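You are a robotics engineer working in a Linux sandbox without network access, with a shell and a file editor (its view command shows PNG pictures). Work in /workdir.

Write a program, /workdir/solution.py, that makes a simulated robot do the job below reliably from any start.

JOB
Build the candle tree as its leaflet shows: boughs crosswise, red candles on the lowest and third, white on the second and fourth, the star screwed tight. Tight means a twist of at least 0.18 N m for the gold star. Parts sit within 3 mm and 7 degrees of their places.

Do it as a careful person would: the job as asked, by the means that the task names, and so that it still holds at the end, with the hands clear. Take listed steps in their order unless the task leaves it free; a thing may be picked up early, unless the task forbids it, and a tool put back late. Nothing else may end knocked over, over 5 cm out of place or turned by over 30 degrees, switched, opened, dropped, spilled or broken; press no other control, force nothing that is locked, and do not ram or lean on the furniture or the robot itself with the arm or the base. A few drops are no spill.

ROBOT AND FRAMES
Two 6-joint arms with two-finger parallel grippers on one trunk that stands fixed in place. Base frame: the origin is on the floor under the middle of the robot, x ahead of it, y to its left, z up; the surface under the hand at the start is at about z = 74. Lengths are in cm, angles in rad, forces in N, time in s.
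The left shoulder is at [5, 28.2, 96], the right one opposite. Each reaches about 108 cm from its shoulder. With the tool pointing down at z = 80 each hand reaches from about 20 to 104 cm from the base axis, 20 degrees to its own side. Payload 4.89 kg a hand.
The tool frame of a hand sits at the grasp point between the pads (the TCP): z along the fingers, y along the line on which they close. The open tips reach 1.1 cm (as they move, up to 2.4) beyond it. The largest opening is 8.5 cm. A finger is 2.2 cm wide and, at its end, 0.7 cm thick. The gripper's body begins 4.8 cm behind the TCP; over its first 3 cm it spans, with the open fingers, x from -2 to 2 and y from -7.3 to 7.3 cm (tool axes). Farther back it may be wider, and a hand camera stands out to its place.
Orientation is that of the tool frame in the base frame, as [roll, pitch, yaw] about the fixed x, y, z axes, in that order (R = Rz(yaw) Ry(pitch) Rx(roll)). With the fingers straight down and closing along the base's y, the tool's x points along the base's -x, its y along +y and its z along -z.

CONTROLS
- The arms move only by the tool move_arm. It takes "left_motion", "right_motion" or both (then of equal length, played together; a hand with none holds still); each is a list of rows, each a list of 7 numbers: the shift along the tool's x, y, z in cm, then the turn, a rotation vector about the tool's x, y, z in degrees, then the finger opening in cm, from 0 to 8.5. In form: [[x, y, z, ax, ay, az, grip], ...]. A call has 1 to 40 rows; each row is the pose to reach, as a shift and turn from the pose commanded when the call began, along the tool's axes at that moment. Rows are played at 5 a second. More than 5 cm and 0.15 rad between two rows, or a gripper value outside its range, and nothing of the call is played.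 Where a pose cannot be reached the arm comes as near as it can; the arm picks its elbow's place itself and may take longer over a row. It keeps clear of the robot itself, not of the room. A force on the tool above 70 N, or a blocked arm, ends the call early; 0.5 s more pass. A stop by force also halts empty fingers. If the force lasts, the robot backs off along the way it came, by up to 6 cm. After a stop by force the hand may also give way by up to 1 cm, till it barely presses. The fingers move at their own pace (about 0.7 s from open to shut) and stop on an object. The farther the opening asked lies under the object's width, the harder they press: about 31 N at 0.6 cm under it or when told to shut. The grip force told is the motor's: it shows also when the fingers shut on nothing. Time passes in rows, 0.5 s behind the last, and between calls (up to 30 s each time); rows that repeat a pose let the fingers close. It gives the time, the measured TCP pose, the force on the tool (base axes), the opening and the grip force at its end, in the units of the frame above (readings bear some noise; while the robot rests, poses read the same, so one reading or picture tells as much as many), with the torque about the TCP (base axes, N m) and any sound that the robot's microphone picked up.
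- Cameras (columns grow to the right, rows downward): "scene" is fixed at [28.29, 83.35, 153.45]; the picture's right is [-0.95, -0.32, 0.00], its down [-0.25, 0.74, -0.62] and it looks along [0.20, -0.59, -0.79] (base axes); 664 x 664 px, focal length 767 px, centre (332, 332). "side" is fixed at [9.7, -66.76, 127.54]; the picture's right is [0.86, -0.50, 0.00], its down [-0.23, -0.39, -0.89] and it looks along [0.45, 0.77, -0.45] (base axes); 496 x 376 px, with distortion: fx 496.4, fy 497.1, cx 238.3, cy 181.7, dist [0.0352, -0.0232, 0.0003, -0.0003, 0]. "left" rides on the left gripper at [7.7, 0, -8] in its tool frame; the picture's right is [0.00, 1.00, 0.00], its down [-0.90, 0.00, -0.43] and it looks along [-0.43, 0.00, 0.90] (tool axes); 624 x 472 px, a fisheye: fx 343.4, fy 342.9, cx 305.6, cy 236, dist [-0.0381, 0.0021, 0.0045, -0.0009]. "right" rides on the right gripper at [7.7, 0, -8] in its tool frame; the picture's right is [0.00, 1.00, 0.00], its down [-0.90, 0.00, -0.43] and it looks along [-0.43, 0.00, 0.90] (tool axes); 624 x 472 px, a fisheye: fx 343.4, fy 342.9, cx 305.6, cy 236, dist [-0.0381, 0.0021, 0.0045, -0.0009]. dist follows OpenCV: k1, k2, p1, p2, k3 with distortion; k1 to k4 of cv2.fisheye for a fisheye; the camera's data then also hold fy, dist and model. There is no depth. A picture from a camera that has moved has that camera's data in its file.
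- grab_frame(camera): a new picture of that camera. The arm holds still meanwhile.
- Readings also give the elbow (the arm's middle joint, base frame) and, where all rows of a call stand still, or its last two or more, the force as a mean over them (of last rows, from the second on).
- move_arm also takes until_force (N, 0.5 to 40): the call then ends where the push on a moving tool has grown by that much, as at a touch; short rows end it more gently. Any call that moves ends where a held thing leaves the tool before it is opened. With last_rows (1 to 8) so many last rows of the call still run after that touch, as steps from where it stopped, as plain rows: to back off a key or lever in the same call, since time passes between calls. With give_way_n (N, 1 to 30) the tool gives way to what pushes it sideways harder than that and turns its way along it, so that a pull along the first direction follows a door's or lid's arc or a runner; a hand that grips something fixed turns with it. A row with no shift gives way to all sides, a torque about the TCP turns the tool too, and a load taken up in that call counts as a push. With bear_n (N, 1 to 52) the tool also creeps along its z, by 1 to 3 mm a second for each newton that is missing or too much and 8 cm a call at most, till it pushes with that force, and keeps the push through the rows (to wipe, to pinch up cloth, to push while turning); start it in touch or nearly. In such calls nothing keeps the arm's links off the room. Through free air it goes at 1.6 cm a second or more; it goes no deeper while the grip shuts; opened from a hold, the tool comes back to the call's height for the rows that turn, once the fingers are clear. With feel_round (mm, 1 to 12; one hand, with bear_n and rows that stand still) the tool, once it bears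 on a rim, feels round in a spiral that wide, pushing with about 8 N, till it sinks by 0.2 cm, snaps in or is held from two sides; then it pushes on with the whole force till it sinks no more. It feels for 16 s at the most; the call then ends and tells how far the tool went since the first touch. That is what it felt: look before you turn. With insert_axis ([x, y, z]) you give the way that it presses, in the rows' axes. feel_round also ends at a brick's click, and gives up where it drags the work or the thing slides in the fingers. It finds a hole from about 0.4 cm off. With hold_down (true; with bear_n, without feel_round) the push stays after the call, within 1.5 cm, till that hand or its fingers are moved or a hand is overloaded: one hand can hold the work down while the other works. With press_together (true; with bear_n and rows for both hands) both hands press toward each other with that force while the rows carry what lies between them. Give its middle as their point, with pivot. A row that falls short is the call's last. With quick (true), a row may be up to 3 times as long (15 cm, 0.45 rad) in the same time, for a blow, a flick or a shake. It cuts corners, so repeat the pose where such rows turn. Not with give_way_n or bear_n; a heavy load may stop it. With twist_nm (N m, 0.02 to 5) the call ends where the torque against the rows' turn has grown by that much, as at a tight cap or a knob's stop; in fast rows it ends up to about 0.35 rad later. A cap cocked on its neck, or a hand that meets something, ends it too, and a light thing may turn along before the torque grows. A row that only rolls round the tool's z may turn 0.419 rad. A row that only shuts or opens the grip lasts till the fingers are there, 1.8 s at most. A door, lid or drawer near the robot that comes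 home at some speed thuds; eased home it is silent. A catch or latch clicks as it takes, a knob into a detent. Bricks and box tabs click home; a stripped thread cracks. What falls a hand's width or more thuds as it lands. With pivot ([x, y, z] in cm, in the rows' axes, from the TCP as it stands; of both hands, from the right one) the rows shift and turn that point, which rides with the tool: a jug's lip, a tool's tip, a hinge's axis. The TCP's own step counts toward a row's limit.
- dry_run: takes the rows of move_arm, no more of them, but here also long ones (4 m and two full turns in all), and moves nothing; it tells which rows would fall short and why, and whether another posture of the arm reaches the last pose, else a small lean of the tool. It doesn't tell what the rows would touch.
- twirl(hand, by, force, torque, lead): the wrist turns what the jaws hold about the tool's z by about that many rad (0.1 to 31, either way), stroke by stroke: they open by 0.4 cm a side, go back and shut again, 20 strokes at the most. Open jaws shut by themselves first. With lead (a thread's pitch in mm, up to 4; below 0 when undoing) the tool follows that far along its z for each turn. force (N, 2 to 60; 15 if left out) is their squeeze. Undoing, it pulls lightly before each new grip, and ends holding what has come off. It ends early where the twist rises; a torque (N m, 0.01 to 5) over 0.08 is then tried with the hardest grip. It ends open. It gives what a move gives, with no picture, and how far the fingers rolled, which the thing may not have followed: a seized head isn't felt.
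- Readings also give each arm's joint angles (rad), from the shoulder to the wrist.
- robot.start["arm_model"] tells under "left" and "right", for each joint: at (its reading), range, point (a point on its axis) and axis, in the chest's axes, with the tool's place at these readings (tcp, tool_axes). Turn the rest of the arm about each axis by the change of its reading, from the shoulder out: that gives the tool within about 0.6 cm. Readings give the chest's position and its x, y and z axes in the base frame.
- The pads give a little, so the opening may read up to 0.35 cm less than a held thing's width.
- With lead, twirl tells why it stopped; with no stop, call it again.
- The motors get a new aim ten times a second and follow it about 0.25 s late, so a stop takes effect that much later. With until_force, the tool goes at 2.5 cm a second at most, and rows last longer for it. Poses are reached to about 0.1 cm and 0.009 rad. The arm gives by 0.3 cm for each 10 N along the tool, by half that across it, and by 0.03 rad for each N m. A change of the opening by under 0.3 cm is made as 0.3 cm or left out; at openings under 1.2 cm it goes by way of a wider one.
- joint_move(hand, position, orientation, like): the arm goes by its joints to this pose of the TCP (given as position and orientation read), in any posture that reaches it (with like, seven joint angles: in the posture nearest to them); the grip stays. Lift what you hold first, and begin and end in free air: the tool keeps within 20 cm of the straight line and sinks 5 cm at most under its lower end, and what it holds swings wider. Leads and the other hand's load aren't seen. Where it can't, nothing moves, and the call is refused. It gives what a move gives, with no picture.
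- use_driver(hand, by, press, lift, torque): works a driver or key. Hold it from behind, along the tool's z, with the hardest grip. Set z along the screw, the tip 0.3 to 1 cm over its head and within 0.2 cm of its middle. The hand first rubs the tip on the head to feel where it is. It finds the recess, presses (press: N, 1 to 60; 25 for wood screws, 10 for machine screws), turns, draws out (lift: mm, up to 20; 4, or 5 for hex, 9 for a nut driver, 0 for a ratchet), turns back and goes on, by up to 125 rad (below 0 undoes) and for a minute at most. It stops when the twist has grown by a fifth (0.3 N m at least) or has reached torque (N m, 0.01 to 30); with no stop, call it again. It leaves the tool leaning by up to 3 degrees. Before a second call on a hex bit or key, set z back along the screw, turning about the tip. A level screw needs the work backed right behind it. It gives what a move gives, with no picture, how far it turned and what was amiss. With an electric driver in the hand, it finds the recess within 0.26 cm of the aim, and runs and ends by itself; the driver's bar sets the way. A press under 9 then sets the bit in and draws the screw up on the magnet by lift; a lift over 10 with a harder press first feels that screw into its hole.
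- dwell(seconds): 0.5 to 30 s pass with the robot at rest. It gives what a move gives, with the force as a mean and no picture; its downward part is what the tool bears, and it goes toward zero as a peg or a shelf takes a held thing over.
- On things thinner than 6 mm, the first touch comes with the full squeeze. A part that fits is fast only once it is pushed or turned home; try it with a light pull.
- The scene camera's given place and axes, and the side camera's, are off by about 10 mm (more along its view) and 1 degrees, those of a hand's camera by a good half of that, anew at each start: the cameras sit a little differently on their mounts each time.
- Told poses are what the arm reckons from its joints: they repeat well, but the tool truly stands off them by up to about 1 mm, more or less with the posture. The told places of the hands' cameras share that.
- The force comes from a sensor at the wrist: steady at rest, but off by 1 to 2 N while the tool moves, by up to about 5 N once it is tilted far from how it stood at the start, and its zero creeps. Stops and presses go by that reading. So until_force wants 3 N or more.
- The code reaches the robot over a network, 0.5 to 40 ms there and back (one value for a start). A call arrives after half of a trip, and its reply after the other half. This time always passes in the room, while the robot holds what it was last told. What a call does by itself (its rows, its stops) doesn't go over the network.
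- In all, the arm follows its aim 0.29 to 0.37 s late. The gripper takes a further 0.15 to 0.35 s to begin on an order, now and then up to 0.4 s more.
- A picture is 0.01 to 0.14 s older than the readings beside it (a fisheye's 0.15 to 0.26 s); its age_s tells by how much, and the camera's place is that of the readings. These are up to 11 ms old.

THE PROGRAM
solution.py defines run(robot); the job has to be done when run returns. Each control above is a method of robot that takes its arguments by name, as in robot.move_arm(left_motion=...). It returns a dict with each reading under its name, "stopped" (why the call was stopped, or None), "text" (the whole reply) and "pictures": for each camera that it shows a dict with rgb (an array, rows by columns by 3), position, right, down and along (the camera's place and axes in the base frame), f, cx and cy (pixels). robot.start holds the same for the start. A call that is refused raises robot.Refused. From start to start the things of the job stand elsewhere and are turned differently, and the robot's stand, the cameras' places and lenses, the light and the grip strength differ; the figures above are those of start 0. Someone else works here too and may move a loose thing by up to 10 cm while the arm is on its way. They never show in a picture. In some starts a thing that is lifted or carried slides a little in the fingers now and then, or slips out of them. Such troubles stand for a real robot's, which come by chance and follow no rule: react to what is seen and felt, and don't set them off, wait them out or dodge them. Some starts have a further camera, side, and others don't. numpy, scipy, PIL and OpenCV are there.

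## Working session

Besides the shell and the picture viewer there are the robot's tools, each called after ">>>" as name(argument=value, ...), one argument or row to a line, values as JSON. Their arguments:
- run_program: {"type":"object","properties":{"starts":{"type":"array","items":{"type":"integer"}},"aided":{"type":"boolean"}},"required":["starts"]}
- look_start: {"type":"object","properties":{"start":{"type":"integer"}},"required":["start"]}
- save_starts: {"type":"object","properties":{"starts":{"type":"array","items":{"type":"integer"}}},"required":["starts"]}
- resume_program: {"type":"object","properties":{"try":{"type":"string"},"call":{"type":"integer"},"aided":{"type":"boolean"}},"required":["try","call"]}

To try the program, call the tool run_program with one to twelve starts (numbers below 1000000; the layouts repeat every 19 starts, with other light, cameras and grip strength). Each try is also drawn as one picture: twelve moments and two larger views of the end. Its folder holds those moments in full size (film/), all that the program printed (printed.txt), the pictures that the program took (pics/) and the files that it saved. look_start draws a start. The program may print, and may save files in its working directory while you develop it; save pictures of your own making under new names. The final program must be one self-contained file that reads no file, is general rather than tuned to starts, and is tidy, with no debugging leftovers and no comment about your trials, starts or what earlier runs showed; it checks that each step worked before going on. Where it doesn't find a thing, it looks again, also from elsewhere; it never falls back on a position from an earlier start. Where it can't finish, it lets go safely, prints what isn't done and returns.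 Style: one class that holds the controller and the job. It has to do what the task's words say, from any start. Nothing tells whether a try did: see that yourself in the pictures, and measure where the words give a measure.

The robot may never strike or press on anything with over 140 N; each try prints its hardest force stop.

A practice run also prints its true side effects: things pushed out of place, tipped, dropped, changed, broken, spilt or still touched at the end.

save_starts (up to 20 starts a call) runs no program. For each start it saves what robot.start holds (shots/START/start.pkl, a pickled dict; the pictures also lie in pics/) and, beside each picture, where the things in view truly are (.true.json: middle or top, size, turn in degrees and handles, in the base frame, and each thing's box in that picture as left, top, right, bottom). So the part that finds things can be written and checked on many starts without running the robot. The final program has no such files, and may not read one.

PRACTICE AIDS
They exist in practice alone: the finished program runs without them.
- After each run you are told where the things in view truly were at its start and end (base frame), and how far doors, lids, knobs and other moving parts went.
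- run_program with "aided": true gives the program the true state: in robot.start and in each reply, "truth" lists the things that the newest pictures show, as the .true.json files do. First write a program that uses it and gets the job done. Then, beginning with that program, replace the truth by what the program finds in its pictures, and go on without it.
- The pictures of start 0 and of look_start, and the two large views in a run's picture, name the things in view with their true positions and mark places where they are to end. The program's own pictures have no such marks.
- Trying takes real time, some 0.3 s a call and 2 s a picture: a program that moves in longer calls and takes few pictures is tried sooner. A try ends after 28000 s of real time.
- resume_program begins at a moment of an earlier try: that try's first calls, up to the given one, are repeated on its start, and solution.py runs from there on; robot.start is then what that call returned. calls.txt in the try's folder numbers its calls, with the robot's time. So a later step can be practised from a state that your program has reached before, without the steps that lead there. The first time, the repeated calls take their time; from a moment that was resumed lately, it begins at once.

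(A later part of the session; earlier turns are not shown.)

```bash
cd /workdir && ls && ls runs | tail -20 && wc -l src/*.py && cat src/6_job.py
```

```text
dev
pics
runs
shots
solution.py
src
src_bak_027
src_v1
start0
032_start24
032_start31
033_start31
034_start15
034_start25
034_start29
034_start34
035_start29
036_start35
036_start36
036_start38
036_start39
036_start40
036_start41
036_start42
036_start48
036_start49
036_start52
036_start53
036_start56
  201 src/1_geometry.py
  135 src/2_survey.py
  102 src/3_parts.py
  285 src/4_fit.py
  166 src/5_plan.py
  941 src/6_job.py
 1830 total
# ---------------------------------------------------------------- the robot at work

NUDGES = np.vstack([np.zeros(3), circle(0.1, 0, count=6), circle(0.2, 0, count=8)])  # to feel for a hole
SCATTER = np.repeat((0.06, 0.3), 3)  # of the poses that an arm reaches
AWKWARD = 7.0  # the cost of a plan from which it is better to move the part first
TIGHT = 0.26  # N m; the job asks for at least 0.18


class TreeBuilder:
    """The controller and the job. A step that goes amiss raises RuntimeError and is then tried again."""

    def __init__(self, robot):
        self.robot = robot
        self.setbacks = (RuntimeError, ValueError, robot.Refused)
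        self.failures, self.balks, self.trim = 0, dict.fromkeys(HANDS, 0), 0.0
        self.chance = np.random.default_rng(0)
        self.reading = robot.start
        chest = shift(*self.reading["chest position"]) @ shift(z=-TABLE)
        chest[:3, :3] = np.transpose(self.reading["chest axes"])
        self.arms = {hand: arm_geometry(robot.start["arm_model"][hand], chest) for hand in HANDS}
        for hand, arm in self.arms.items():
            self.arms[OTHER[hand]].neighbour = upper_arm(arm, PARKED[hand])
        self.table = dict.fromkeys(HANDS, TABLE)
        self.mount = dict.fromkeys(HANDS, shift())
        self.tint = dict.fromkeys(HANDS)
        self.held = dict.fromkeys(HANDS)
        self.aim = {hand: self.pose(hand) for hand in HANDS}
        self.opening = {hand: min(8.5, self.width(hand)) for hand in HANDS}
        self.relief = np.full(PLAN, -1, np.float32)
        self.clutter = np.full(PLAN, -99, np.float32)
        self.doubt = np.zeros(PLAN, int)
        self.stand = make_stand()
        self.tree = [self.stand]
        self.post_measured = False
        self.boughs = [make_bough(length, colour) for length, colour in LEAFLET]
        self.candles = [make_candle(colour) for _, colour in LEAFLET * 2 if colour]
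        self.loose = self.boughs + [make_star()] + self.candles + [make_bead() for _ in LEAFLET]

    # ---- moving

    def pose(self, hand):
        pose = shift(*self.reading[hand + "_position"]) @ shift(z=-self.table[hand])
        pose[:3, :3] = Rotation.from_euler("xyz", self.reading[hand + "_orientation"]).as_matrix()
        return pose

    def force(self, hand):
        return np.array(self.reading[hand + "_ft_force"])

    def width(self, hand):
        return self.reading[hand + "_width"]

    def twist(self, hand):
        return self.reading[hand + "_ft_torque"][2]

    def rows(self, hand, poses):
        rows, spin = [], np.zeros(3)
        for pose in poses:
            row = as_vector(inv(self.aim[hand]) @ pose)
            spin = min((row[3:] + whole * unit(row[3:]) for whole in (0, -360)), key=lambda way: norm(way - spin))
            rows.append(np.r_[row[:3], spin, self.opening[hand]].tolist())
        return rows

    def move(self, hand, *goals, opening=None, step=4.0, step_angle=7.5, free=False, **options):
        """Moves through the goals. False if the arm stopped short of the last.

        Rows count from the commanded pose, the aim. As the arm gives under load, a reading
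        corrects the aim only in free air and after a stop."""
        if opening is not None:
            self.opening[hand] = opening
        poses = trace(self.arms[hand], (self.aim[hand], *goals), step, step_angle)
        while poses:
            rows = list(itertools.takewhile(lambda row: norm(row[3:6]) < 200, self.rows(hand, poses[:40])))
            self.reading = self.robot.move_arm(**{hand + "_motion": rows}, **options)
            self.aim[hand], poses = poses[len(rows) - 1], poses[len(rows):]
            error = as_vector(inv(self.aim[hand]) @ self.pose(hand))
            DBG("move", self, hand, self.aim[hand], error, options)
            stopped = self.reading["stopped"] or norm(error[:3]) > 1 or norm(error[3:]) > 4
            if free or stopped:
                self.aim[hand] = self.aim[hand] @ motion(error - 0.75 * np.clip(error, -SCATTER, SCATTER))
            self.check_grip(hand)
            if stopped:
                return False
        return True

    def go(self, hand, *goals, **options):
        """Moves through free air. A hand that is balked backs off, and does the rest of the step by feel."""
        start = self.aim[hand]
        if self.balks[hand] or self.trim:
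            options.setdefault("until_force", 15)
        if not self.move(hand, *goals, free=True, **options):
            self.balks[hand] += 1
            way = [start] + trace(self.arms[hand], (start, *goals), 1.0, 5)
            reached = np.argmin([norm(as_vector(inv(pose) @ self.aim[hand]) / SCATTER) for pose in way])
            self.move(hand, *way[reached::-1][:5], free=True, until_force=15)
            raise RuntimeError(f"the {hand} hand was stopped on its way")

    def set_fingers(self, hand, opening):
        self.move(hand, self.aim[hand], self.aim[hand], opening=opening)

    def check_grip(self, hand):
        """Notices a slip. The fingers then open, as they may have shut on the post instead."""
        held = self.held[hand]
        if held and (self.width(hand) < held.width / 2 or "left the tool" in str(self.reading["stopped"])):
            self.release(hand)
            held.part.pose, held.part.last_seen = None, held.part.pose
            raise RuntimeError(f"the {held.part.name} slipped out of the fingers")

    def reachable(self, hand, *tools):
        """Whether the robot confirms that the hand can go to these poses in turn, each time from above."""
        arm, start = self.arms[hand], self.aim[hand]
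        stops = [raised(arm, tool, height) for tool in (start, *tools) for height in (30, 0, 30)]
        try:
            reply = self.robot.dry_run(**{hand + "_motion": self.rows(hand, trace(arm, stops[1:], 30, 45))})
        except self.robot.Refused:
            return False
        DBG("dry", reply["text"])
        return "every row is in reach" in reply["text"]

    def things(self, *without):
        return [part for part in self.tree + self.loose
                if part.pose is not None and not any(part is other for other in without)]

    def racked(self):
        return [part for part in self.things() if part.kind == "candle" and abs(part.pose[2, 3] - RACK_FLOOR) < 0.03]

    def maps(self, *without):
        """The relief shows things a little too wide; their outlines are trimmed where there is no other way."""
        return obstacle_maps(cv2.erode(self.clutter, disc(self.trim)), self.things(*without))

    def roomy(self, hand, tool, maps, margin):
        """Whether the hand, with what it holds, keeps this margin from everything."""
        width, held = round(self.width(hand)), self.held[hand]
        points = np.vstack(hand_points(width) + ((apply(held.inner, held.part.skin[::5]),) if held else ()))
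        return hazard(self.arms[hand], tool, width, maps) < np.inf and gap(maps, apply(tool, points), 0.8) >= margin

    def travel(self, hand, goal, opening=None):
        """Goes up, across and down to the goal. An empty hand crosses, and sets its fingers, above the tree's top."""
        arm, maps, start = self.arms[hand], self.maps(), self.aim[hand]
        low = 0 if self.held[hand] or apart(start, goal) < 8 else STUD_TOP + 5
        step, hub = 3.0 if self.held[hand] else 4.5, shift(50, 22 * SIDE[hand], 30) @ pointing()
        for stops, margin, lowest in (([goal], 2.0, low), ([hub, goal], 2.0, low), ([goal], 0.25, 36)):
            line = [start] + trace(arm, [start] + stops, step - 0.1, 7.2)
            for height in np.arange(max(lowest, min(start[2, 3], goal[2, 3])), 48, 2.5):
                way = [raised(arm, tool, height) for tool in line]
                if all(self.roomy(hand, tool, maps, margin) for tool in trace(arm, way, 2.3, 8)):
                    if opening not in (None, self.opening[hand]) and way[0] is not start:
                        self.go(hand, way.pop(0), step=step)
                    return self.go(hand, *way, goal, opening=opening, step=step)
        self.balks[hand] += 1
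        raise RuntimeError(f"there is no free way for the {hand} hand")

    def park(self, hand):
        if norm(as_vector(inv(PARKED[hand]) @ self.aim[hand])) > 2:
            self.travel(hand, PARKED[hand])

    def lookout(self, hand, tool, rise):
        """A pose above the given one, moved on if there is room, so that the camera looks down on the spot."""
        maps, pose, onward = self.maps(), shift(z=rise) @ tool, shift(*-1.5 * unit(tool[:2, 0]))
        for _ in range(0 if self.balks[hand] else 4):
            if self.roomy(hand, onward @ pose, maps, 1.25):
                pose = onward @ pose
        return pose

    # ---- looking

    def look(self, hand):
        self.reading = self.robot.dwell(seconds=0.5)
        self.check_grip(hand)
        picture = self.robot.grab_frame(camera=hand)["pictures"][hand]
        view = make_view(picture, hand, self.pose(hand), self.width(hand))
        view.told = shift(z=-self.table[hand]) @ view.told
        view.tint = self.tint[hand]
        view.loads = [placed(held.part, self.pose(side) @ held.inner) for side, held in self.held.items() if held]
        set_mount(view, self.mount[hand])
        DBG("look", self, view)
        return view

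    def overview(self, hand, stations):
        """Pictures from high above the table; a station is the camera's x and y and the hand's yaw and tilt."""
        self.park(OTHER[hand])
        views = []
        for x, y, yaw, tilt in stations:
            tool = shift(x, y, 42) @ pointing(yaw, tilt) @ shift(*-CAMERA)
            if self.roomy(hand, tool, self.maps(), 2.0):
                self.travel(hand, tool, opening=0)
                views.append(self.look(hand))
        return views

    def sweep(self, hand, offset=0):
        """An overview of this hand's half of the table."""
        side = SIDE[hand]
        rows = ((39, (49, 35, 21, 7), 0, 10), (52, (1, 14, 28, 42), 85, 12), (65, (49, 35, 21, 7), -60, 0))
        return self.overview(hand, [(x + offset, 13 + side * (y + offset), side * yaw, tilt - 18 * (k == 2))
                                    for x, ys, yaw, tilt in rows for k, y in enumerate(ys)])

    def prepare(self):
        """Surveys the table with both hands and calibrates their cameras on it."""
        for hand in HANDS:
            self.go(hand, at_height(self.aim[hand], 38), opening=0)
        everything = []
        for hand in HANDS:
            views = []
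            for offset in (0, -5):
                views += self.sweep(hand, offset)
                self.tint[hand] = table_tint(views)
                for view in views:
                    view.tint = self.tint[hand]
                result = calibrate(views)
                if result:
                    break
            else:
                raise RuntimeError(f"the {hand} camera could not be calibrated")
            self.mount[hand], rise = result
            self.table[hand] += rise
            self.aim[hand] = shift(z=-rise) @ self.aim[hand]
            DBG("cal", hand, as_vector(self.mount[hand]), rise)
            for view in views:
                view.told, view.tool = shift(z=-rise) @ view.told, shift(z=-rise) @ view.tool
                set_mount(view, self.mount[hand])
            everything += views
        self.take_stock(everything)
        if not self.missing():
            self.doubt[self.clutter > 3.5] = 2  # what stands there is no part of the kit
        return True

    def take_stock(self, views):
        """Brings the places of the parts and the map of all other things up to date."""
        scene = read_scene(views)
        wall = far_edge(np.maximum(self.relief, scene.measured))
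        scene.low &= self.doubt < 2
        scene.low[wall - 6:] = False
        if self.stand.pose is not None and not self.post_measured:
            whole = joined(self.tree)
            detect([whole], [], scene)
            facing = whole.pose[:, 0] @ self.stand.pose[:, 0] > 0
            self.follow_tree(upright(whole.pose) @ turn(z=0 if facing else 180))
        for part in self.loose:
            if part.pose is not None and scene.measured[cells(middle(part))] >= 0:
                result = measure_loose(part, part.pose, nearest_views(views, middle(part), 4), self.things(part))
                part.pose, part.last_seen = (result.pose, None) if believable(part, result, True) else (None, part.pose)
        detect(self.missing(), self.things(), scene)

        measured = scene.measured.copy()
        measured[cv2.dilate(top_map(self.things()), disc(1.5)) > 0] = 0
        measured[cv2.dilate(top_map(self.racked()), disc(1.75)) > 0] = 2
        measured[cv2.dilate(top_map(self.tree[1:]), disc(5)) > 0] = -1
        self.relief = np.where(measured >= 0, measured, self.relief)
        heights = cv2.morphologyEx(filled(self.relief), cv2.MORPH_OPEN, disc(0.75))
        self.clutter = np.where(heights > 1.2, heights, -99).astype(np.float32)
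        self.clutter[wall:] = 200
        DBG("stock", self, scene)

    def missing(self):
        return [part for part in self.tree + self.loose
                if part.pose is None and not any(held and held.part is part for held in self.held.values())]

    def look_round(self, place):
        """An overview of the surroundings of a place, taken with a free hand."""
        x, y = np.clip(place[0, 3] - 4, 42, 66), np.clip(place[1, 3], -35, 60)
        hand = max((hand for hand in HANDS if not self.held[hand]), key=lambda hand: SIDE[hand] * (y - 5))
        spots = [(x, y), *(circle(10, 0, count=6)[:, :2] + (x, y))]
        return self.overview(hand, [(*spot, 0, np.clip(spot[0] - place[0, 3] + 12, -5, 25)) for spot in spots])

    def search(self, name):
        """Looks for lost parts where they were last seen, and for the part of this name all over the table."""
        for part in self.missing():
            if part.pose is None and part.last_seen is not None:
                views, part.last_seen = self.look_round(part.last_seen), None
                if not (part.host and self.confirm(part, views)):
                    part.host = None
                    self.take_stock(views)
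        for offset in (4, -4):
            wanted = [part for part in self.loose if part.name == name]
            if self.stand.pose is None or 0 < len(wanted) == sum(part.name == name for part in self.missing()):
                self.take_stock([view for hand in HANDS if not self.held[hand] for view in self.sweep(hand, offset)])

    def distrust(self, part):
        """Counts a loose part as lost. A spot that disappoints twice is left out of later searches."""
< truncated lines 317-685 >
..._measured = False
                self.take_hold(plan)
                tools = [shift(*offset * share) @ shift(z=z) @ self.aim[plan.hand]
                         for share, z in ((0, 0.6), (1, 0.6), (1, 0))]
                self.move(plan.hand, *tools, step=0.3, until_force=30)
                self.release(plan.hand, 2)
                self.stand.pose = upright(self.stand.pose)
                return False
        raise RuntimeError("the stand has no room for the boughs")

    # ---- building

    def thread(self, hand):
        """Guides the held bough or bead down the post till it rests."""
        held, part = self.held[hand], self.held[hand].part
        floor, offset = part.seat[2, 3], np.zeros(2)

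        def tool(height):
            return shift(*offset) @ at_height(self.stand.pose @ part.seat, height) @ inv(held.inner)

        aside = 5.0 * (part.kind == "bough")  # right above the post, a bough would hide the stand
        self.travel(hand, min((tool(STUD_TOP + 2.5) @ shift(y=side * aside) for side in (-1, 1)),
                              key=lambda pose: posture(self.arms[hand], pose).strain))
        view = self.look(hand)
        self.check_held(hand, view)
        self.locate_tree([view])
        self.go(hand, tool(STUD_TOP + 2.5), tool(STUD_TOP + 0.8), step=1.5)
        free, snags, spins = self.force(hand), 0, iter((-4, 8, -12, 16, -8))
        stages = [POST_TOP - depth for depth in (0.55, 1.2, 2.5, 8, 14) if POST_TOP - depth > floor + 1] + [floor + 0.6]
        while stages and snags < 5:
            went = self.move(hand, tool(stages[0]), until_force=10, step=0.25 if stages[0] > 18 or snags else 0.5)
            height = (self.pose(hand) @ held.inner)[2, 3]
            if not went:
                self.move(hand, tool(height - 0.2), step=0.1)  # a light press tells which way the post pushes
            push = (self.force(hand) - free)[:2]
            DBG("thread", went, round(height, 2), self.force(hand) - free, offset, self.twist(hand))
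            if norm(push) > 1.2:
                offset += min(0.03 * norm(push), 0.08) * unit(push)
            elif not went and part.kind == "bough" and height > POST_TOP - 1.2:
                self.follow_tree(self.stand.pose @ turn(z=next(spins)))
            if went:
                stages.pop(0)
            else:
                snags += 1 if height > POST_TOP - 1.2 else 3  # lower down, pushing only wedges the part
                self.go(hand, tool(height + 0.6), step=0.3)
        touched = not stages and not self.move(hand, tool(floor - 0.7), step=0.1, until_force=5)
        DBG("seated", touched, round((self.pose(hand) @ held.inner)[2, 3] - floor, 2), self.force(hand) - free)
        if not touched:
            self.post_measured = False
            self.go(hand, tool(STUD_TOP + 2.5), step=0.5)
            raise RuntimeError(f"the {part.name} does not go down the post")

    def plant(self, hand):
        """Sets the held candle into its cup. Where it catches on the rim, the bough dips and shows that."""
        held, part = self.held[hand], self.held[hand].part

        def tool(rise):
            cup = part.host.pose @ part.seat
            return upright(cup, cup[2, 3] + rise) @ inv(held.inner)

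        self.travel(hand, self.lookout(hand, tool(0), 5))
        views = [self.look(hand)]
        self.locate_tree(views)
        self.locate_bough(part.host, views)
        self.go(hand, tool(5), tool(2.4), step=1.5)
        views.append(self.look(hand))
        self.check_held(hand, views[-1])
        self.locate_bough(part.host, views)
        above, below = tool(1.3), tool(0.15)
        for nudge in NUDGES[:7]:
            self.go(hand, shift(*nudge) @ above, step=0.5)
            self.move(hand, shift(*nudge) @ below, step=0.15, until_force=5)
            self.locate_bough(part.host, [self.look(hand)])
            error = inv(part.host.pose @ part.seat) @ self.pose(hand) @ held.inner
            DBG("planted", self, hand, nudge, as_vector(error))
            if error[2, 3] < 0.55:
                return
            self.go(hand, shift(*nudge) @ above, step=0.3)
        raise RuntimeError(f"the {part.name} does not go into its cup")

    def locate_bough(self, bough, views):
        """Measures a bough on the tree, where it has some play to swing and to see-saw."""
        result = fit(bough, bough.pose, views, (0.1, 0.1, 0.1, 1, 3, 3), self.things(bough))
        DBG("bough", as_vector(inv(bough.pose) @ result.pose), round(result.score, 2), round(result.marks, 2))
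        if result.score < 0.4:
            raise RuntimeError(f"the {bough.name} does not show on the tree")
        for part in self.tree:
            if part.host is bough:
                part.pose = result.pose @ inv(bough.pose) @ part.pose
        bough.pose = result.pose

    def crown(self, hand):
        """Sets the held star on the stud, on which it sinks till the thread begins."""
        held = self.held[hand]

        def tool(height):
            return at_height(self.stand.pose @ held.part.seat, height) @ inv(held.inner)

        self.travel(hand, self.lookout(hand, tool(STUD_TOP), 3))
        views = [self.look(hand)]
        self.locate_tree(views)
        self.go(hand, tool(STUD_TOP + 3))
        views.append(self.look(hand))
        self.check_held(hand, views[-1])
        self.locate_tree(views)
        for nudge in NUDGES:
            above = shift(*nudge) @ tool(STUD_TOP + 0.4)
            self.go(hand, above, step=0.5)
            touched = not self.move(hand, shift(*nudge) @ tool(POST_TOP - 0.1), step=0.1, until_force=4)
            DBG("star down", touched, nudge, (self.pose(hand) @ held.inner)[2, 3], self.force(hand))
            if touched and (self.pose(hand) @ held.inner)[2, 3] < STUD_TOP - 0.7:
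                return
            self.go(hand, above, step=0.5)
        raise RuntimeError("the star does not go onto the stud")

    def tighten(self, star):
        """Turns the star clockwise, half a turn at a time, till the wrist feels that it is tight."""
        grasp, maps, offset = grasps(star, "mount")[0], self.maps(star), np.zeros(2)

        def tool(yaw):
            return shift(*(self.stand.pose[:2, 3] + offset), star.pose[2, 3]) @ turn(z=yaw) @ grasp.tool

        def cost(hand, yaw):
            worst = max(hazard(self.arms[hand], shift(z=rise) @ tool(yaw + angle), 8, maps)
                        for angle in range(-15, 196, 15) for rise in (0, 6))
            return (worst + self.handicap(hand) + apart(self.aim[hand], star.pose) / 20
                    + abs(bearing(-tool(yaw + 90)[:, 0])) / 500)

        hand, last = min(itertools.product(HANDS, range(0, 360, 15)), key=lambda option: cost(*option))
        self.park(OTHER[hand])
        self.travel(hand, shift(z=6) @ tool(last + 90), opening=8)
        views = [self.look(hand)]
        self.locate_tree(views)
        fits = [fit(star, star.pose @ turn(z=yaw), views, (0.1, 0.1, 0.2, 1, 1, 10)) for yaw in range(0, 180, 15)]
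        yaw = bearing(max(fits, key=lambda result: result.score).pose[:, 0])
        DBG("staryaw", yaw, bearing(star.pose[:, 0]), [round(result.score, 2) for result in fits])
        for stroke in range(20):
            first = tool(last + 10 + (yaw - last - 10) % 180)
            self.go(hand, at_height(first, self.aim[hand][2, 3]), step_angle=15)
            self.descend(hand, first)
            self.set_fingers(hand, 0)
            if abs(self.width(hand) - grasp.width) < 0.4:
                self.move(hand, tool(last), step_angle=6, bear_n=7, twist_nm=TIGHT - 0.02)
            push, twist = self.force(hand), self.twist(hand)
            DBG("stroke", stroke, self.pose(hand)[:3, 3], bearing(self.pose(hand)[:, 0]), push, twist, self.reading["stopped"])
            yaw, gripped = bearing((self.pose(hand) @ inv(grasp.tool))[:, 0]), abs(self.width(hand) - grasp.width) < 0.4
            self.set_fingers(hand, 8)
            offset += 0.015 * np.clip(push - self.force(hand), -4, 4)[:2]
            DBG("  twist", self.twist(hand) - twist, offset, self)
            tight = self.twist(hand) - twist >= TIGHT
            if tight or not gripped:
                break
        star.pose = shift(*star.pose[:3, 3]) @ turn(z=yaw)
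        self.rise(hand, 6)
        if not (gripped and tight):
            raise RuntimeError("the star is not tight")
        return True

    def sits(self, part, views):
        """Whether the pictures show a part in its seat."""
        views = nearest_views(views, (part.host.pose @ part.seat)[:3, 3], 7) or views
        if part.host is not self.stand:
            self.locate_bough(part.host, views)
        goal = part.host.pose @ part.seat
        floor = goal[2, 3] + (1.2 if part.kind == "candle" else -1)
        result = fit(part, goal, views, (0.1, 0.1, 0.4, 3, 3, 3), self.things(part), floor=floor)
        error = inv(goal) @ result.pose
        DBG("sits", part.name, as_vector(error), round(result.score, 2), round(result.marks, 2))
        return result.score > 0.5 and norm(error[:3, 3]) < 0.35 and lean(error) < 6

    def confirm(self, part, views):
        """Counts a part as mounted if it sits in its seat, and as lost if not. The star is judged by touch."""
        if views and not self.sits(part, views):
            part.pose, part.last_seen = None, part.pose
            return False
        if views:
            part.pose = part.host.pose @ part.seat
        self.loose = [other for other in self.loose if other is not part]
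        self.tree.append(part)
        DBG("added", self, part)
        return True

    def add(self, name, host, seat):
        """Works toward getting a part of this name into a seat, given in the frame of the part that carries it.

        Gives the part once it is there."""
        for hand, held in self.held.items():
            if held:
                held.tries -= 1
                if held.tries <= 0 or held.part.name != name:
                    self.put_away(hand)
        if self.failures in (4, 6):
            for part in self.things(*self.tree):
                if part.name == name:
                    self.distrust(part)
        count = len(self.tree)
        self.search(name)
        if len(self.tree) > count:
            return self.tree[-1]
        if self.stand.pose is None:
            raise RuntimeError("no stand was found")
        if not self.post_measured:
            self.measure_post()
        if not any(self.held.values()) and (count > 1 or self.settle_stand()):
            self.fetch(name, host.pose @ seat)
        hand = next((hand for hand in HANDS if self.held[hand]), None)
        return hand and self.mount_part(hand, host, seat)

    def mount_part(self, hand, host, seat):
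        """Puts the held part into its seat and lets go. Gives the part if it then sits there."""
        held, part = self.held[hand], self.held[hand].part
        goal, grip = host.pose @ seat, inv(held.inner)
        options = self.seat_options(hand, part, goal, grip, held.width, self.maps())
        plan = self.first_reachable([Record(cost=cost, hand=hand, seat=seat @ change, tools=[goal @ change @ grip])
                                     for cost, change in options])
        if not plan:
            held.tries = 0
            raise RuntimeError(f"there is no room to mount the {part.name} as it is held")
        part.host, part.seat = host, plan.seat
        {"candle": self.plant, "star": self.crown}.get(part.kind, self.thread)(hand)
        self.release(hand)
        self.rise(hand)
        return self.confirm(part, [] if part.kind == "star" else [self.look(hand)]) and part

    def put_away(self, hand):
        """Sets what the hand holds on a bare spot, upright if it is held from its top."""
        held, maps = self.held[hand], self.maps()
        pose = self.aim[hand] @ held.inner
        for goal in self.resting_places(held.part, upright(pose) if lean(held.inner) > 135 else pose, maps):
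            if hazard(self.arms[hand], goal.pose @ inv(held.inner), held.width + 1.2, maps) < 1:
                return self.set_down(hand, goal.pose @ inv(held.inner))
        raise RuntimeError(f"there is no place to lay the {held.part.name} down")

    def persist(self, step, *details):
        """Repeats a step till it gives a result, or till there have been too many setbacks."""
        self.failures, self.balks, self.trim = 0, dict.fromkeys(HANDS, 0), 0.0
        for _ in range(24):
            for arm in self.arms.values():
                arm.barred.clear()
            try:
                result = step(*details)
                if result:
                    return result
            except self.setbacks as setback:
                self.failures += 1
                if self.failures > 8:
                    raise
                print(f"Trying again: {setback}.")
        raise RuntimeError("the work makes no headway")

    def inspect(self):
        """Looks the tree over and puts back any candle that has left its cup. True if all were in place."""
        views = self.look_round(self.stand.pose)
        self.locate_tree(views)
        strays = [part for part in self.tree if part.kind == "candle" and not self.sits(part, views)]
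        for part in strays:
            self.tree = [other for other in self.tree if other is not part]
            self.loose.append(part)
            part.pose, part.last_seen = None, part.pose
            self.persist(self.add, part.name, part.host, part.seat)
        return not strays

    def build(self):
        self.persist(self.prepare)
        for level, (bough, (_, colour)) in enumerate(zip(self.boughs, LEAFLET)):
            self.persist(self.add, bough.name, self.stand, bough_seat(level))
            self.persist(self.add, "bead", self.stand, bough_seat(level) @ shift(z=BOUGH_HEIGHT))
            for seat in cup_seats(bough) if colour else ():
                self.persist(self.add, colour + " candle", bough, seat)
        self.persist(self.tighten, self.persist(self.add, "star", self.stand, bough_seat(len(LEAFLET))))
        self.persist(self.inspect)

    def withdraw(self, hand):
        """Lays down what the hand still holds and takes it clear of the work."""
        if self.held[hand]:
            self.put_away(hand)
        self.park(hand)
        return True

    def run(self):
        try:
            self.build()
            print("The candle tree is built and its star is tight.")
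        except self.setbacks as setback:
            print(f"The job is not done: {setback}. Not on the tree:", ", ".join(part.name for part in self.loose) or "-")
        finally:
            for hand in sorted(HANDS, key=lambda hand: bool(self.held[hand])):
                try:
                    self.persist(self.withdraw, hand)
                except self.setbacks as setback:
                    print(f"The {hand} hand is not clear of the work: {setback}.")


def run(robot):
    TreeBuilder(robot).run()
```

```bash
cd /workdir && sed -n 255,480p src/6_job.py
```

```text
                if part.pose is None and not any(held and held.part is part for held in self.held.values())]

    def look_round(self, place):
        """An overview of the surroundings of a place, taken with a free hand."""
        x, y = np.clip(place[0, 3] - 4, 42, 66), np.clip(place[1, 3], -35, 60)
        hand = max((hand for hand in HANDS if not self.held[hand]), key=lambda hand: SIDE[hand] * (y - 5))
        spots = [(x, y), *(circle(10, 0, count=6)[:, :2] + (x, y))]
        return self.overview(hand, [(*spot, 0, np.clip(spot[0] - place[0, 3] + 12, -5, 25)) for spot in spots])

    def search(self, name):
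        """Looks for lost parts where they were last seen, and for the part of this name all over the table."""
        for part in self.missing():
            if part.pose is None and part.last_seen is not None:
                views, part.last_seen = self.look_round(part.last_seen), None
                if not (part.host and self.confirm(part, views)):
                    part.host = None
                    self.take_stock(views)
        for offset in (4, -4):
            wanted = [part for part in self.loose if part.name == name]
            if self.stand.pose is None or 0 < len(wanted) == sum(part.name == name for part in self.missing()):
                self.take_stock([view for hand in HANDS if not self.held[hand] for view in self.sweep(hand, offset)])

    def distrust(self, part):
        """Counts a loose part as lost. A spot that disappoints twice is left out of later searches."""
        self.doubt += cv2.dilate(top_map([part]), disc(1)) > 0
        part.pose, part.last_seen = None, part.pose

    def locate(self, part, views):
        """Measures a loose part from close by."""
        result = measure_loose(part, part.pose, views, self.things(part))
        newest = fit(part, result.pose, views[-1:], (0.1, 0.1, 0.1, 1, 1, 1), self.things(part))
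        DBG("locate", part.name, round(result.score, 2), round(result.marks, 2), round(newest.score, 2))
        if not (believable(part, result, expected=True) and newest.score > 0.3):
            self.distrust(part)
            raise RuntimeError(f"the {part.name} is not where it was")
        part.pose = shift(z=max(0.0, -0.1 - apply(result.pose, part.skin)[:, 2].min())) @ result.pose

    def follow_tree(self, pose):
        change = pose @ inv(self.stand.pose)
        for part in self.tree:
            part.pose = change @ part.pose

    def locate_tree(self, views):
        result = fit(joined(self.tree), self.stand.pose, views, (0.3, 0.3, 0.005, 0.01, 0.01, 0.01))
        DBG("tree", self, result)
        if not believable(self.stand, result, expected=True):
            self.post_measured = False
            self.take_stock(self.look_round(self.stand.pose))
            raise RuntimeError("the stand is not where it was")
        self.follow_tree(upright(result.pose))

    def measure_post(self):
        """Finds how the square post is turned, from right above: by its outline, or by the boughs on it."""
        maps, whole = self.maps(), joined(self.tree)
        options = [(hazard(self.arms[hand], tool, 4, maps) + abs(yaw) / 200 + self.handicap(hand), hand, tool)
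                   for hand in HANDS if not self.held[hand] for yaw in range(-150, 151, 30)
                   for tool in [shift(*self.stand.pose[:2, 3], STUD_TOP + 10) @ pointing(yaw) @ shift(*-CAMERA)]]
        _, hand, tool = min(options, key=lambda option: option[0])
        self.park(OTHER[hand])
        self.travel(hand, shift(z=5) @ tool)
        before = self.stand.pose
        self.locate_tree([self.look(hand)])
        views = []
        for offset in circle(1.2, 0, count=3):
            self.go(hand, shift(*offset) @ self.stand.pose @ inv(before) @ tool)
            views.append(self.look(hand))
        spread = (0.3, 0.3, 0.1, 0.3, 0.3, 40)
        best = max((fit(whole, self.stand.pose @ turn(z=yaw), views, spread) for yaw in range(-75, 91, 15)),
                   key=lambda result: result.score)
        self.follow_tree(upright(fit(whole, best.pose, views, spread).pose))
        self.post_measured = True
        DBG("post", self)

    def check_held(self, hand, view):
        """Measures how the held part sits in the fingers now; it can slide along them and swivel between them."""
        held = self.held[hand]
        grip = inv(held.inner)
        pivot = shift(*apply(grip, (0, 0, 1.5))) @ turn(z=bearing(grip[:, 1]) - 90)
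        result = fit(held.part, view.tool @ held.inner, [view], (0.05, 0.05, 0.2, 0.2, 3, 0.2), self.things(), pivot=pivot)
        DBG("held", self, hand, as_vector(inv(view.tool @ held.inner) @ result.pose), result)
        if result.score > 0.4:
            held.inner = inv(view.tool) @ result.pose

    # ---- picking up

    def pick_options(self, part, purpose, maps):
        """All ways to take a loose part, cheapest first."""
        options = [Record(cost=cost + grasp.cost - 0.01 * SIDE[hand] * pose[1, 3], hand=hand, part=part, grasp=grasp,
                          pose=pose)
                   for hand in HANDS for grasp in grasps(part, purpose)
                   for cost, pose in grasp_options(self.arms[hand], part, part.pose, grasp, maps, twins(part))[:3]]
        return sorted(options, key=lambda option: option.cost)

    def handicap(self, hand):
        """An extra cost that varies the choices after setbacks, so that one plan does not fail again and again."""
        return 2 * self.balks[hand] + self.chance.uniform(0, self.failures // 2)

    def first_reachable(self, plans):
        """The cheapest plan that is in reach."""
        for plan in sorted(plans, key=lambda plan: plan.cost + self.handicap(plan.hand)):
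            arm = self.arms[plan.hand]
            if len(arm.barred) < 30 and all(posture(arm, tool).strain < np.inf for tool in plan.tools):
                self.park(OTHER[plan.hand])
                if self.reachable(plan.hand, *plan.tools):
                    return plan
                tool = plan.tools[-1 if self.reachable(plan.hand, plan.tools[0]) else 0]
                arm.barred.append(apply(tool, (0, 0, -arm.hand)))
                DBG("unreachable", plan.hand, tool[:3, 3])
        return None

    def take_hold(self, plan):
        """Goes to a part, measures it twice on the way down and closes the fingers on it."""
        hand, part, grasp = plan.hand, plan.part, plan.grasp
        part.pose = plan.pose
        self.travel(hand, self.lookout(hand, part.pose @ grasp.tool, 10), opening=grasp.opening)
        views = [self.look(hand)]
        self.locate(part, views)
        self.go(hand, shift(z=10) @ part.pose @ grasp.tool)
        self.descend(hand, shift(z=4) @ part.pose @ grasp.tool)
        views.append(self.look(hand))
        self.locate(part, views)
        self.descend(hand, shift(z=3) @ part.pose @ grasp.tool, part.pose @ grasp.tool)
        self.close(hand, part, grasp)

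    def pick(self, plan):
        """Takes hold of a part and lifts it, first drawing it out if it lies under a bough."""
        self.take_hold(plan)
        tool, roof = self.aim[plan.hand], cv2.dilate(top_map(self.tree[1:]), disc(0.5))
        points = apply(tool @ self.held[plan.hand].inner, plan.part.skin)
        outward, drawn = unit((tool - self.stand.pose)[:3, 3] * (1, 1, 0)), np.array([0, 0, 0.3])
        while (roof[cells(points + drawn)] > points[:, 2].max()).any() and norm(drawn) < 20:
            drawn += 0.5 * outward
        self.move(plan.hand, *(shift(*drawn) @ shift(z=z) @ tool for z in (0, 3)), step=0.5, until_force=15)

    def descend(self, hand, *goals):
        """Goes down with a light touch. If something is in the way, backs off and looks at the place again."""
        start = self.aim[hand]
        if not self.move(hand, *goals, step=0.5, until_force=5) and norm((self.aim[hand] - goals[-1])[:3, 3]) > 0.3:
            self.go(hand, at_height(self.aim[hand], start[2, 3] + 3), step=1)
            self.take_stock(self.look_round(goals[-1]))
            raise RuntimeError(f"something is in the way of the {hand} hand")

    def close(self, hand, part, grasp):
        self.set_fingers(hand, 0)
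        if abs(self.width(hand) - grasp.width + 0.1) > 0.4:
            self.set_fingers(hand, grasp.opening)
            part.pose, part.last_seen = None, part.pose
            raise RuntimeError(f"the fingers missed the {part.name}")
        slip = (inv(self.pose(hand)) @ part.pose @ grasp.tool)[:3, 3]
        self.held[hand] = Record(part=part, width=grasp.width, inner=shift(slip[0], 0, slip[2]) @ inv(grasp.tool),
                                 tries=3 if part.kind in ("candle", "star") else 1)
        DBG("closed", self, hand, part)
        part.pose = None

    def release(self, hand, room=1.2):
        held, self.held[hand] = self.held[hand], None
        held.part.pose = self.pose(hand) @ held.inner
        self.set_fingers(hand, held.width + room)

    def rise(self, hand, height=4):
        self.go(hand, shift(z=height) @ self.aim[hand], step=1)

    def seat_options(self, hand, part, seat, tool, width, maps):
        """The turns of a part in its seat at which the hand, holding it so, has room, cheapest first."""
        changes = [change for change in twins(part) if lean(change) < 1]
        options, grasp = [], Record(tool=tool, opening=width + 1.2)
        for cost, pose in grasp_options(self.arms[hand], part, seat, grasp, maps, changes):
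            change = inv(seat) @ pose
            options.append((cost + 0.5 * (part.kind == "candle") * abs((change @ tool)[1, 1]), change))
        return sorted(options, key=lambda option: option[0])

    def mount_plans(self, part, seat, maps):
        """The ways to take a loose part that also let the hand put it into the seat."""
        plans, at_seat = [], {}
        for plan in self.pick_options(part, "mount", maps):
            key = (plan.hand, plan.grasp.tool.tobytes())
            if key not in at_seat:
                at_seat[key] = self.seat_options(plan.hand, part, seat, plan.grasp.tool, plan.grasp.width, maps)
            for cost, change in at_seat[key][:2]:
                tools = [pose @ plan.grasp.tool for pose in (plan.pose, seat @ change)]
                plans.append(Record(**{**vars(plan), "cost": plan.cost + cost}, goal=seat @ change, tools=tools))
        return plans

    def fetch(self, name, seat):
        """Gets a part of this name into a hand, ready for the seat, or else moves a part to make that possible."""
        parts = [part for part in self.loose if part.name == name and part.pose is not None]
        if not parts:
            raise RuntimeError(f"no {name} was found")
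        plans = [plan for part in parts for plan in self.mount_plans(part, seat, self.maps(part))]
        for plan in plans:
            plan.cost -= 0.3 * max(0, 22 - apart(plan.pose, self.stand.pose))  # what lies near the tree goes first
        plan = self.first_reachable(plans)
        DBG("plan", name, len(plans), plan and (plan.hand, round(plan.cost, 2), [as_vector(t @ inv(pointing())) for t in plan.tools]))
        if plan:
            if not (plan.cost > AWKWARD and self.set_aside(plan.part, seat) or self.make_way(plan)):
                self.pick(plan)
        elif not any(lying(part) and self.pass_over(part) or self.unblock(part, seat) for part in parts):
            self.trim = min(self.trim + 0.5, 1.5)
            raise RuntimeError(f"there is no room to handle the {name}")

    def unblock(self, part, seat=None):
        """Sets a part aside, or else the neighbour that is most in its way, or drags it. False if nothing helps."""
        def ways(others):
            maps = self.maps(part, *others)
            return len(self.pick_options(part, "shift", maps) + ([] if seat is None else self.mount_plans(part, seat, maps)))

        if self.set_aside(part, seat):
            return True
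        near = [other for other in self.things(part, *self.tree)
                if min(apart(other.pose, place) for place in (part.pose, self.stand.pose)) < 18]
        near.sort(key=lambda other: (-ways([other]), apart(other.pose, part.pose)))
        return (ways(near) > ways([]) and any(self.set_aside(other) for other in near[:3])
                or part.kind == "bough" and self.drag_clear(part))

    def drag_clear(self, bough):
        """Draws a hemmed-in bough toward the open with the fingertips on its top. False if that gains no room."""
        maps, points = self.maps(bough), apply(bough.pose, bough.skin[::20])
        room = np.minimum(self.bare_table(maps), 4)
        offset = max(circle(4, 0, count=16), key=lambda way: room[cells([points + way / 2, points + way])].mean())
        plans = []
        for hand, yaw, tilt in itertools.product(HANDS, (-90, 90), (0, -22, 22)):
            tool = bough.pose @ shift(z=BOUGH_HEIGHT + 0.6 + abs(tilt) / 50) @ pointing(yaw, tilt) @ shift(z=-2.4)
            tools = [tool, shift(*offset) @ tool]
            cost = abs(tilt) / 20 + sum(hazard(self.arms[hand], pose, 1.5, maps) for pose in tools)
            if cost < np.inf:
                plans.append(Record(cost=cost, hand=hand, tools=tools))
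```

```bash
cd /workdir && sed -n 480,650p src/6_job.py
```

```text
                plans.append(Record(cost=cost, hand=hand, tools=tools))
        plan = room[cells(points + offset)].mean() > room[cells(points)].mean() + 0.4 and self.first_reachable(plans)
        if not plan:
            return False
        DBG("drag", bough.name, offset, plan.hand, plan.cost)
        hand, tool = plan.hand, plan.tools[0]
        self.travel(hand, shift(z=6) @ tool, opening=1.5)
        self.locate(bough, [self.look(hand)])
        self.descend(hand, tool)
        bough.pose, bough.last_seen = None, bough.pose
        if not self.move(hand, shift(z=-1.2) @ tool, step=0.1, until_force=3):
            self.move(hand, shift(*offset) @ self.aim[hand], step=0.3, bear_n=6)
        self.rise(hand)
        return True

    def pass_over(self, part):
        """Picks up a lying part by its foot and gives it to the other hand, which takes it along its axis."""
        plans = self.pick_options(part, "pass", self.maps(part))
        for plan in plans:
            plan.tools = [plan.pose @ plan.grasp.tool]
        plan = self.first_reachable(plans)
        if not plan:
            return False
        giver, taker = plan.hand, OTHER[plan.hand]
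        grasp, maps = grasps(placed(part, shift()), "mount")[0], self.maps(part)
        meetings = []
        for x, y, z in itertools.product((46, 52, 58), range(-24, 33, 8), (14, 22, 32)):
            pose = shift(x, y, z) @ turn(z=90 * SIDE[taker]) @ turn(y=45)
            for change in twins(part):
                tools = {giver: pose @ plan.grasp.tool, taker: pose @ change @ grasp.tool}
                if abs((change @ grasp.tool)[0, 1]) > 0.99:
                    cost = sum(hazard(self.arms[hand], shift(z=-5) @ tool @ shift(z=-back), 5, maps)
                               for hand, tool in tools.items() for back in (0, 10))
                    meetings.append((cost + z / 100 + 5 / (1 + apart(pose, self.stand.pose)), pose, change))
        _, pose, change = min(meetings, key=lambda meeting: meeting[0])
        self.pick(plan)
        self.travel(giver, pose @ plan.grasp.tool)
        self.check_held(giver, self.look(giver))
        pose = self.pose(giver) @ self.held[giver].inner @ change
        self.travel(taker, pose @ grasp.tool @ shift(-3, 0, -10), opening=grasp.opening + 1)
        views = []
        for back in (3.5, 0):
            views.append(self.look(taker))
            self.check_grip(giver)
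            result = fit(part, pose, views, (0.2, 0.2, 0.15, 1, 2, 1))
            DBG("pass", as_vector(inv(pose) @ result.pose), result.score)
            pose = result.pose if result.score > 0.35 else pose
            self.go(taker, pose @ grasp.tool @ shift(z=-back), step=0.5, until_force=6)
        self.close(taker, placed(part, pose), grasp)
        self.held[taker].part = part
        self.release(giver)
        part.pose = None
        self.go(giver, self.aim[giver] @ shift(z=-10), step=1.5)
        self.park(giver)
        return True

    def effort(self, part, maps):
        """The cost of the easiest grasp of a part."""
        return min((cost for grasp in grasps(part, "pass" if lying(part) else "mount") for hand in HANDS
                    for cost, _ in grasp_options(self.arms[hand], part, part.pose, grasp, maps, twins(part))),
                   default=np.inf)

    def bare_table(self, maps):
        """Plan map of the distance to the nearest thing, edge of the table or place that has not been seen."""
        bare = cv2.morphologyEx(np.uint8((self.relief >= 0) & (self.relief < 1.2)), cv2.MORPH_CLOSE, disc(0.75))
        return CELL * ndimage.distance_transform_edt(cv2.erode(bare, disc(0.5), borderValue=0) * (maps[..., 0] < 0))

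    def resting_places(self, part, pose, maps):
        """Copies of a part on bare spots clear of the tree, the near and roomy ones first."""
        room, centre = self.bare_table(maps), middle(placed(part, pose))
        centred = shift(*-centre[:2], -apply(pose, part.skin)[:, 2].min()) @ pose
        spots = [spot for spot in grid(3.0).reshape(-1, 3) if room[cells(spot)] > 3.5 and spot[0] < 78]
        for spot in sorted(spots, key=lambda spot: abs(norm(spot - centre) - 12) - 4 * min(room[cells(spot)], 7)):
            for yaw in (0, 45, -45, 90, -90):
                goal = placed(part, shift(*spot) @ turn(z=yaw) @ centred)
                points = apply(goal.pose, part.skin)[:, :2]
                if room[cells(points)].min() > 2.2 and norm(points - self.stand.pose[:2, 3], axis=1).min() > 19:
                    yield goal

    def carry_plans(self, options, goal, maps, limit):
        """Those ways to take a part that also let the hand put it down at the goal, at a cost under the limit."""
        plans = []
        for option in options:
            tool = option.pose @ option.grasp.tool
            tools = [tool, goal @ inv(option.part.pose) @ tool]
            if hazard(self.arms[option.hand], tools[1], option.grasp.opening, maps) < limit:
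                plans.append(Record(**vars(option), tools=tools))
        return plans

    def set_aside(self, part, seat=None):
        """Moves a part to where it is easy to take, and to bring to the seat if one is given. False if it can't."""
        maps = self.maps(part)
        options = self.pick_options(part, "shift", maps)[:8]
        for goal in itertools.islice(self.resting_places(part, part.pose, maps), 150 if options else 0):
            plans = self.carry_plans(options, goal.pose, maps, 0.6)
            handy = plans and self.effort(goal, maps) < 2 and (
                seat is None or lying(part) or any(way.cost < AWKWARD - 1 for way in self.mount_plans(goal, seat, maps)))
            plan = handy and self.first_reachable(plans)
            if plan:
                DBG("aside", part.name, middle(goal), round(plan.cost, 2))
                self.pick(plan)
                self.set_down(plan.hand, plan.tools[1])
                return True
        return False

    def set_down(self, hand, tool):
        """Takes what the hand holds to a place on the table, lowers it till it touches and lets go."""
        held = self.held[hand]
        held.part.host = None
        self.travel(hand, shift(z=4) @ tool)
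        drop = apply(self.aim[hand] @ held.inner, held.part.skin)[:, 2].min()
        if self.move(hand, shift(z=0.6 - drop) @ self.aim[hand], step=0.4, until_force=5):
            self.move(hand, shift(z=-0.8) @ self.aim[hand], step=0.1, until_force=3)
        self.release(hand)
        self.rise(hand)

    def make_way(self, plan):
        """Sets aside a loose part that the tree would cover or hem in after this plan. False if there is none."""
        tree = self.tree + [placed(plan.part, plan.goal)]
        later, roof = obstacle_maps(self.clutter, tree), cv2.dilate(top_map(tree[1:]), disc(0.75))
        near = [part for part in self.loose
                if part is not plan.part and part.pose is not None and apart(part.pose, self.stand.pose) < 28]
        return any(self.unblock(part) for part in near
                   if roof[cells(apply(part.pose, part.skin))].max() > 0
                   or self.effort(part, later) > (5 if part.kind == "candle" else 2))

    def site_cost(self, pose, racked, margin):
        """How awkward the two lowest levels are to build on a stand at this pose; infinite if there is no room."""
        maps, costs = obstacle_maps(self.clutter, racked + [placed(self.stand, pose)]), []
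        for level, model in enumerate(self.boughs[:2]):
            bough = placed(model, pose @ bough_seat(level))
            tips = apply(bough.pose, bough.skin[abs(bough.skin[:, 0]) > 7])
            if gap(maps, tips, 0) < margin or any(norm((tips - middle(candle))[:, :2], axis=1).min() < 1.5 + margin
                                                  for candle in racked):
                return np.inf
            parts = [bough] + [placed(self.candles[0], bough.pose @ seat) for seat in cup_seats(bough)]
            costs += [self.effort(part, maps) for part in parts]
        bare = obstacle_maps(self.clutter, racked)
        trapped = any(not self.pick_options(part, "shift", maps) and self.pick_options(part, "shift", bare)
                      for part in self.things(self.stand, *racked) if apart(part.pose, pose) < 25)
        DBG("costs", np.array(costs), trapped)
        return np.inf if trapped or max(costs) > 3 - margin else sum(costs)

    def settle_stand(self):
        """Chooses the way that the lowest bough will point. If neither has room, slides the stand and gives False."""
        racked, here = self.racked(), self.stand.pose
        costs = [self.site_cost(here @ turn(z=yaw), racked, 0.5) for yaw in (0, 90)]
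        DBG("site", costs)
        if min(costs) < np.inf:
            self.stand.pose = here @ turn(z=90 * np.argmin(costs))
            return True
        maps, fixed = self.maps(self.stand), obstacle_maps(self.clutter, racked)
        room, options = self.bare_table(fixed), self.pick_options(self.stand, "shift", maps)
        for offset in np.vstack([circle(distance, 0, count=16) for distance in (2.5, 4.5, 7, 10, 14)]):
            goal = shift(*offset) @ here
            clear = room[cells(here[:3, 3] + np.outer(np.linspace(0, 1, 9), offset))]
            if (clear[-1] < 7 or clear.min() < min(clear[0] - CELL, 7)
                    or all(self.site_cost(goal @ turn(z=yaw), racked, 1.25) == np.inf for yaw in (0, 90))):
                continue
            track = top_map([placed(self.stand, shift(*offset * share) @ here) for share in (0.25, 0.5, 0.75, 1)])
            track = cv2.dilate(track, disc(0.5))
            hit = [part for part in self.things(self.stand) if track[cells(apply(part.pose, part.skin))].max() > 0]
            if any(self.set_aside(part) for part in hit):
                return False
            plan = not hit and self.first_reachable(self.carry_plans(options, goal, maps, 3))
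            if plan:
                DBG("aside", "stand", goal[:3, 3], plan.cost)
                self.post_measured = False
                self.take_hold(plan)
                tools = [shift(*offset * share) @ shift(z=z) @ self.aim[plan.hand]
                         for share, z in ((0, 0.6), (1, 0.6), (1, 0))]
```

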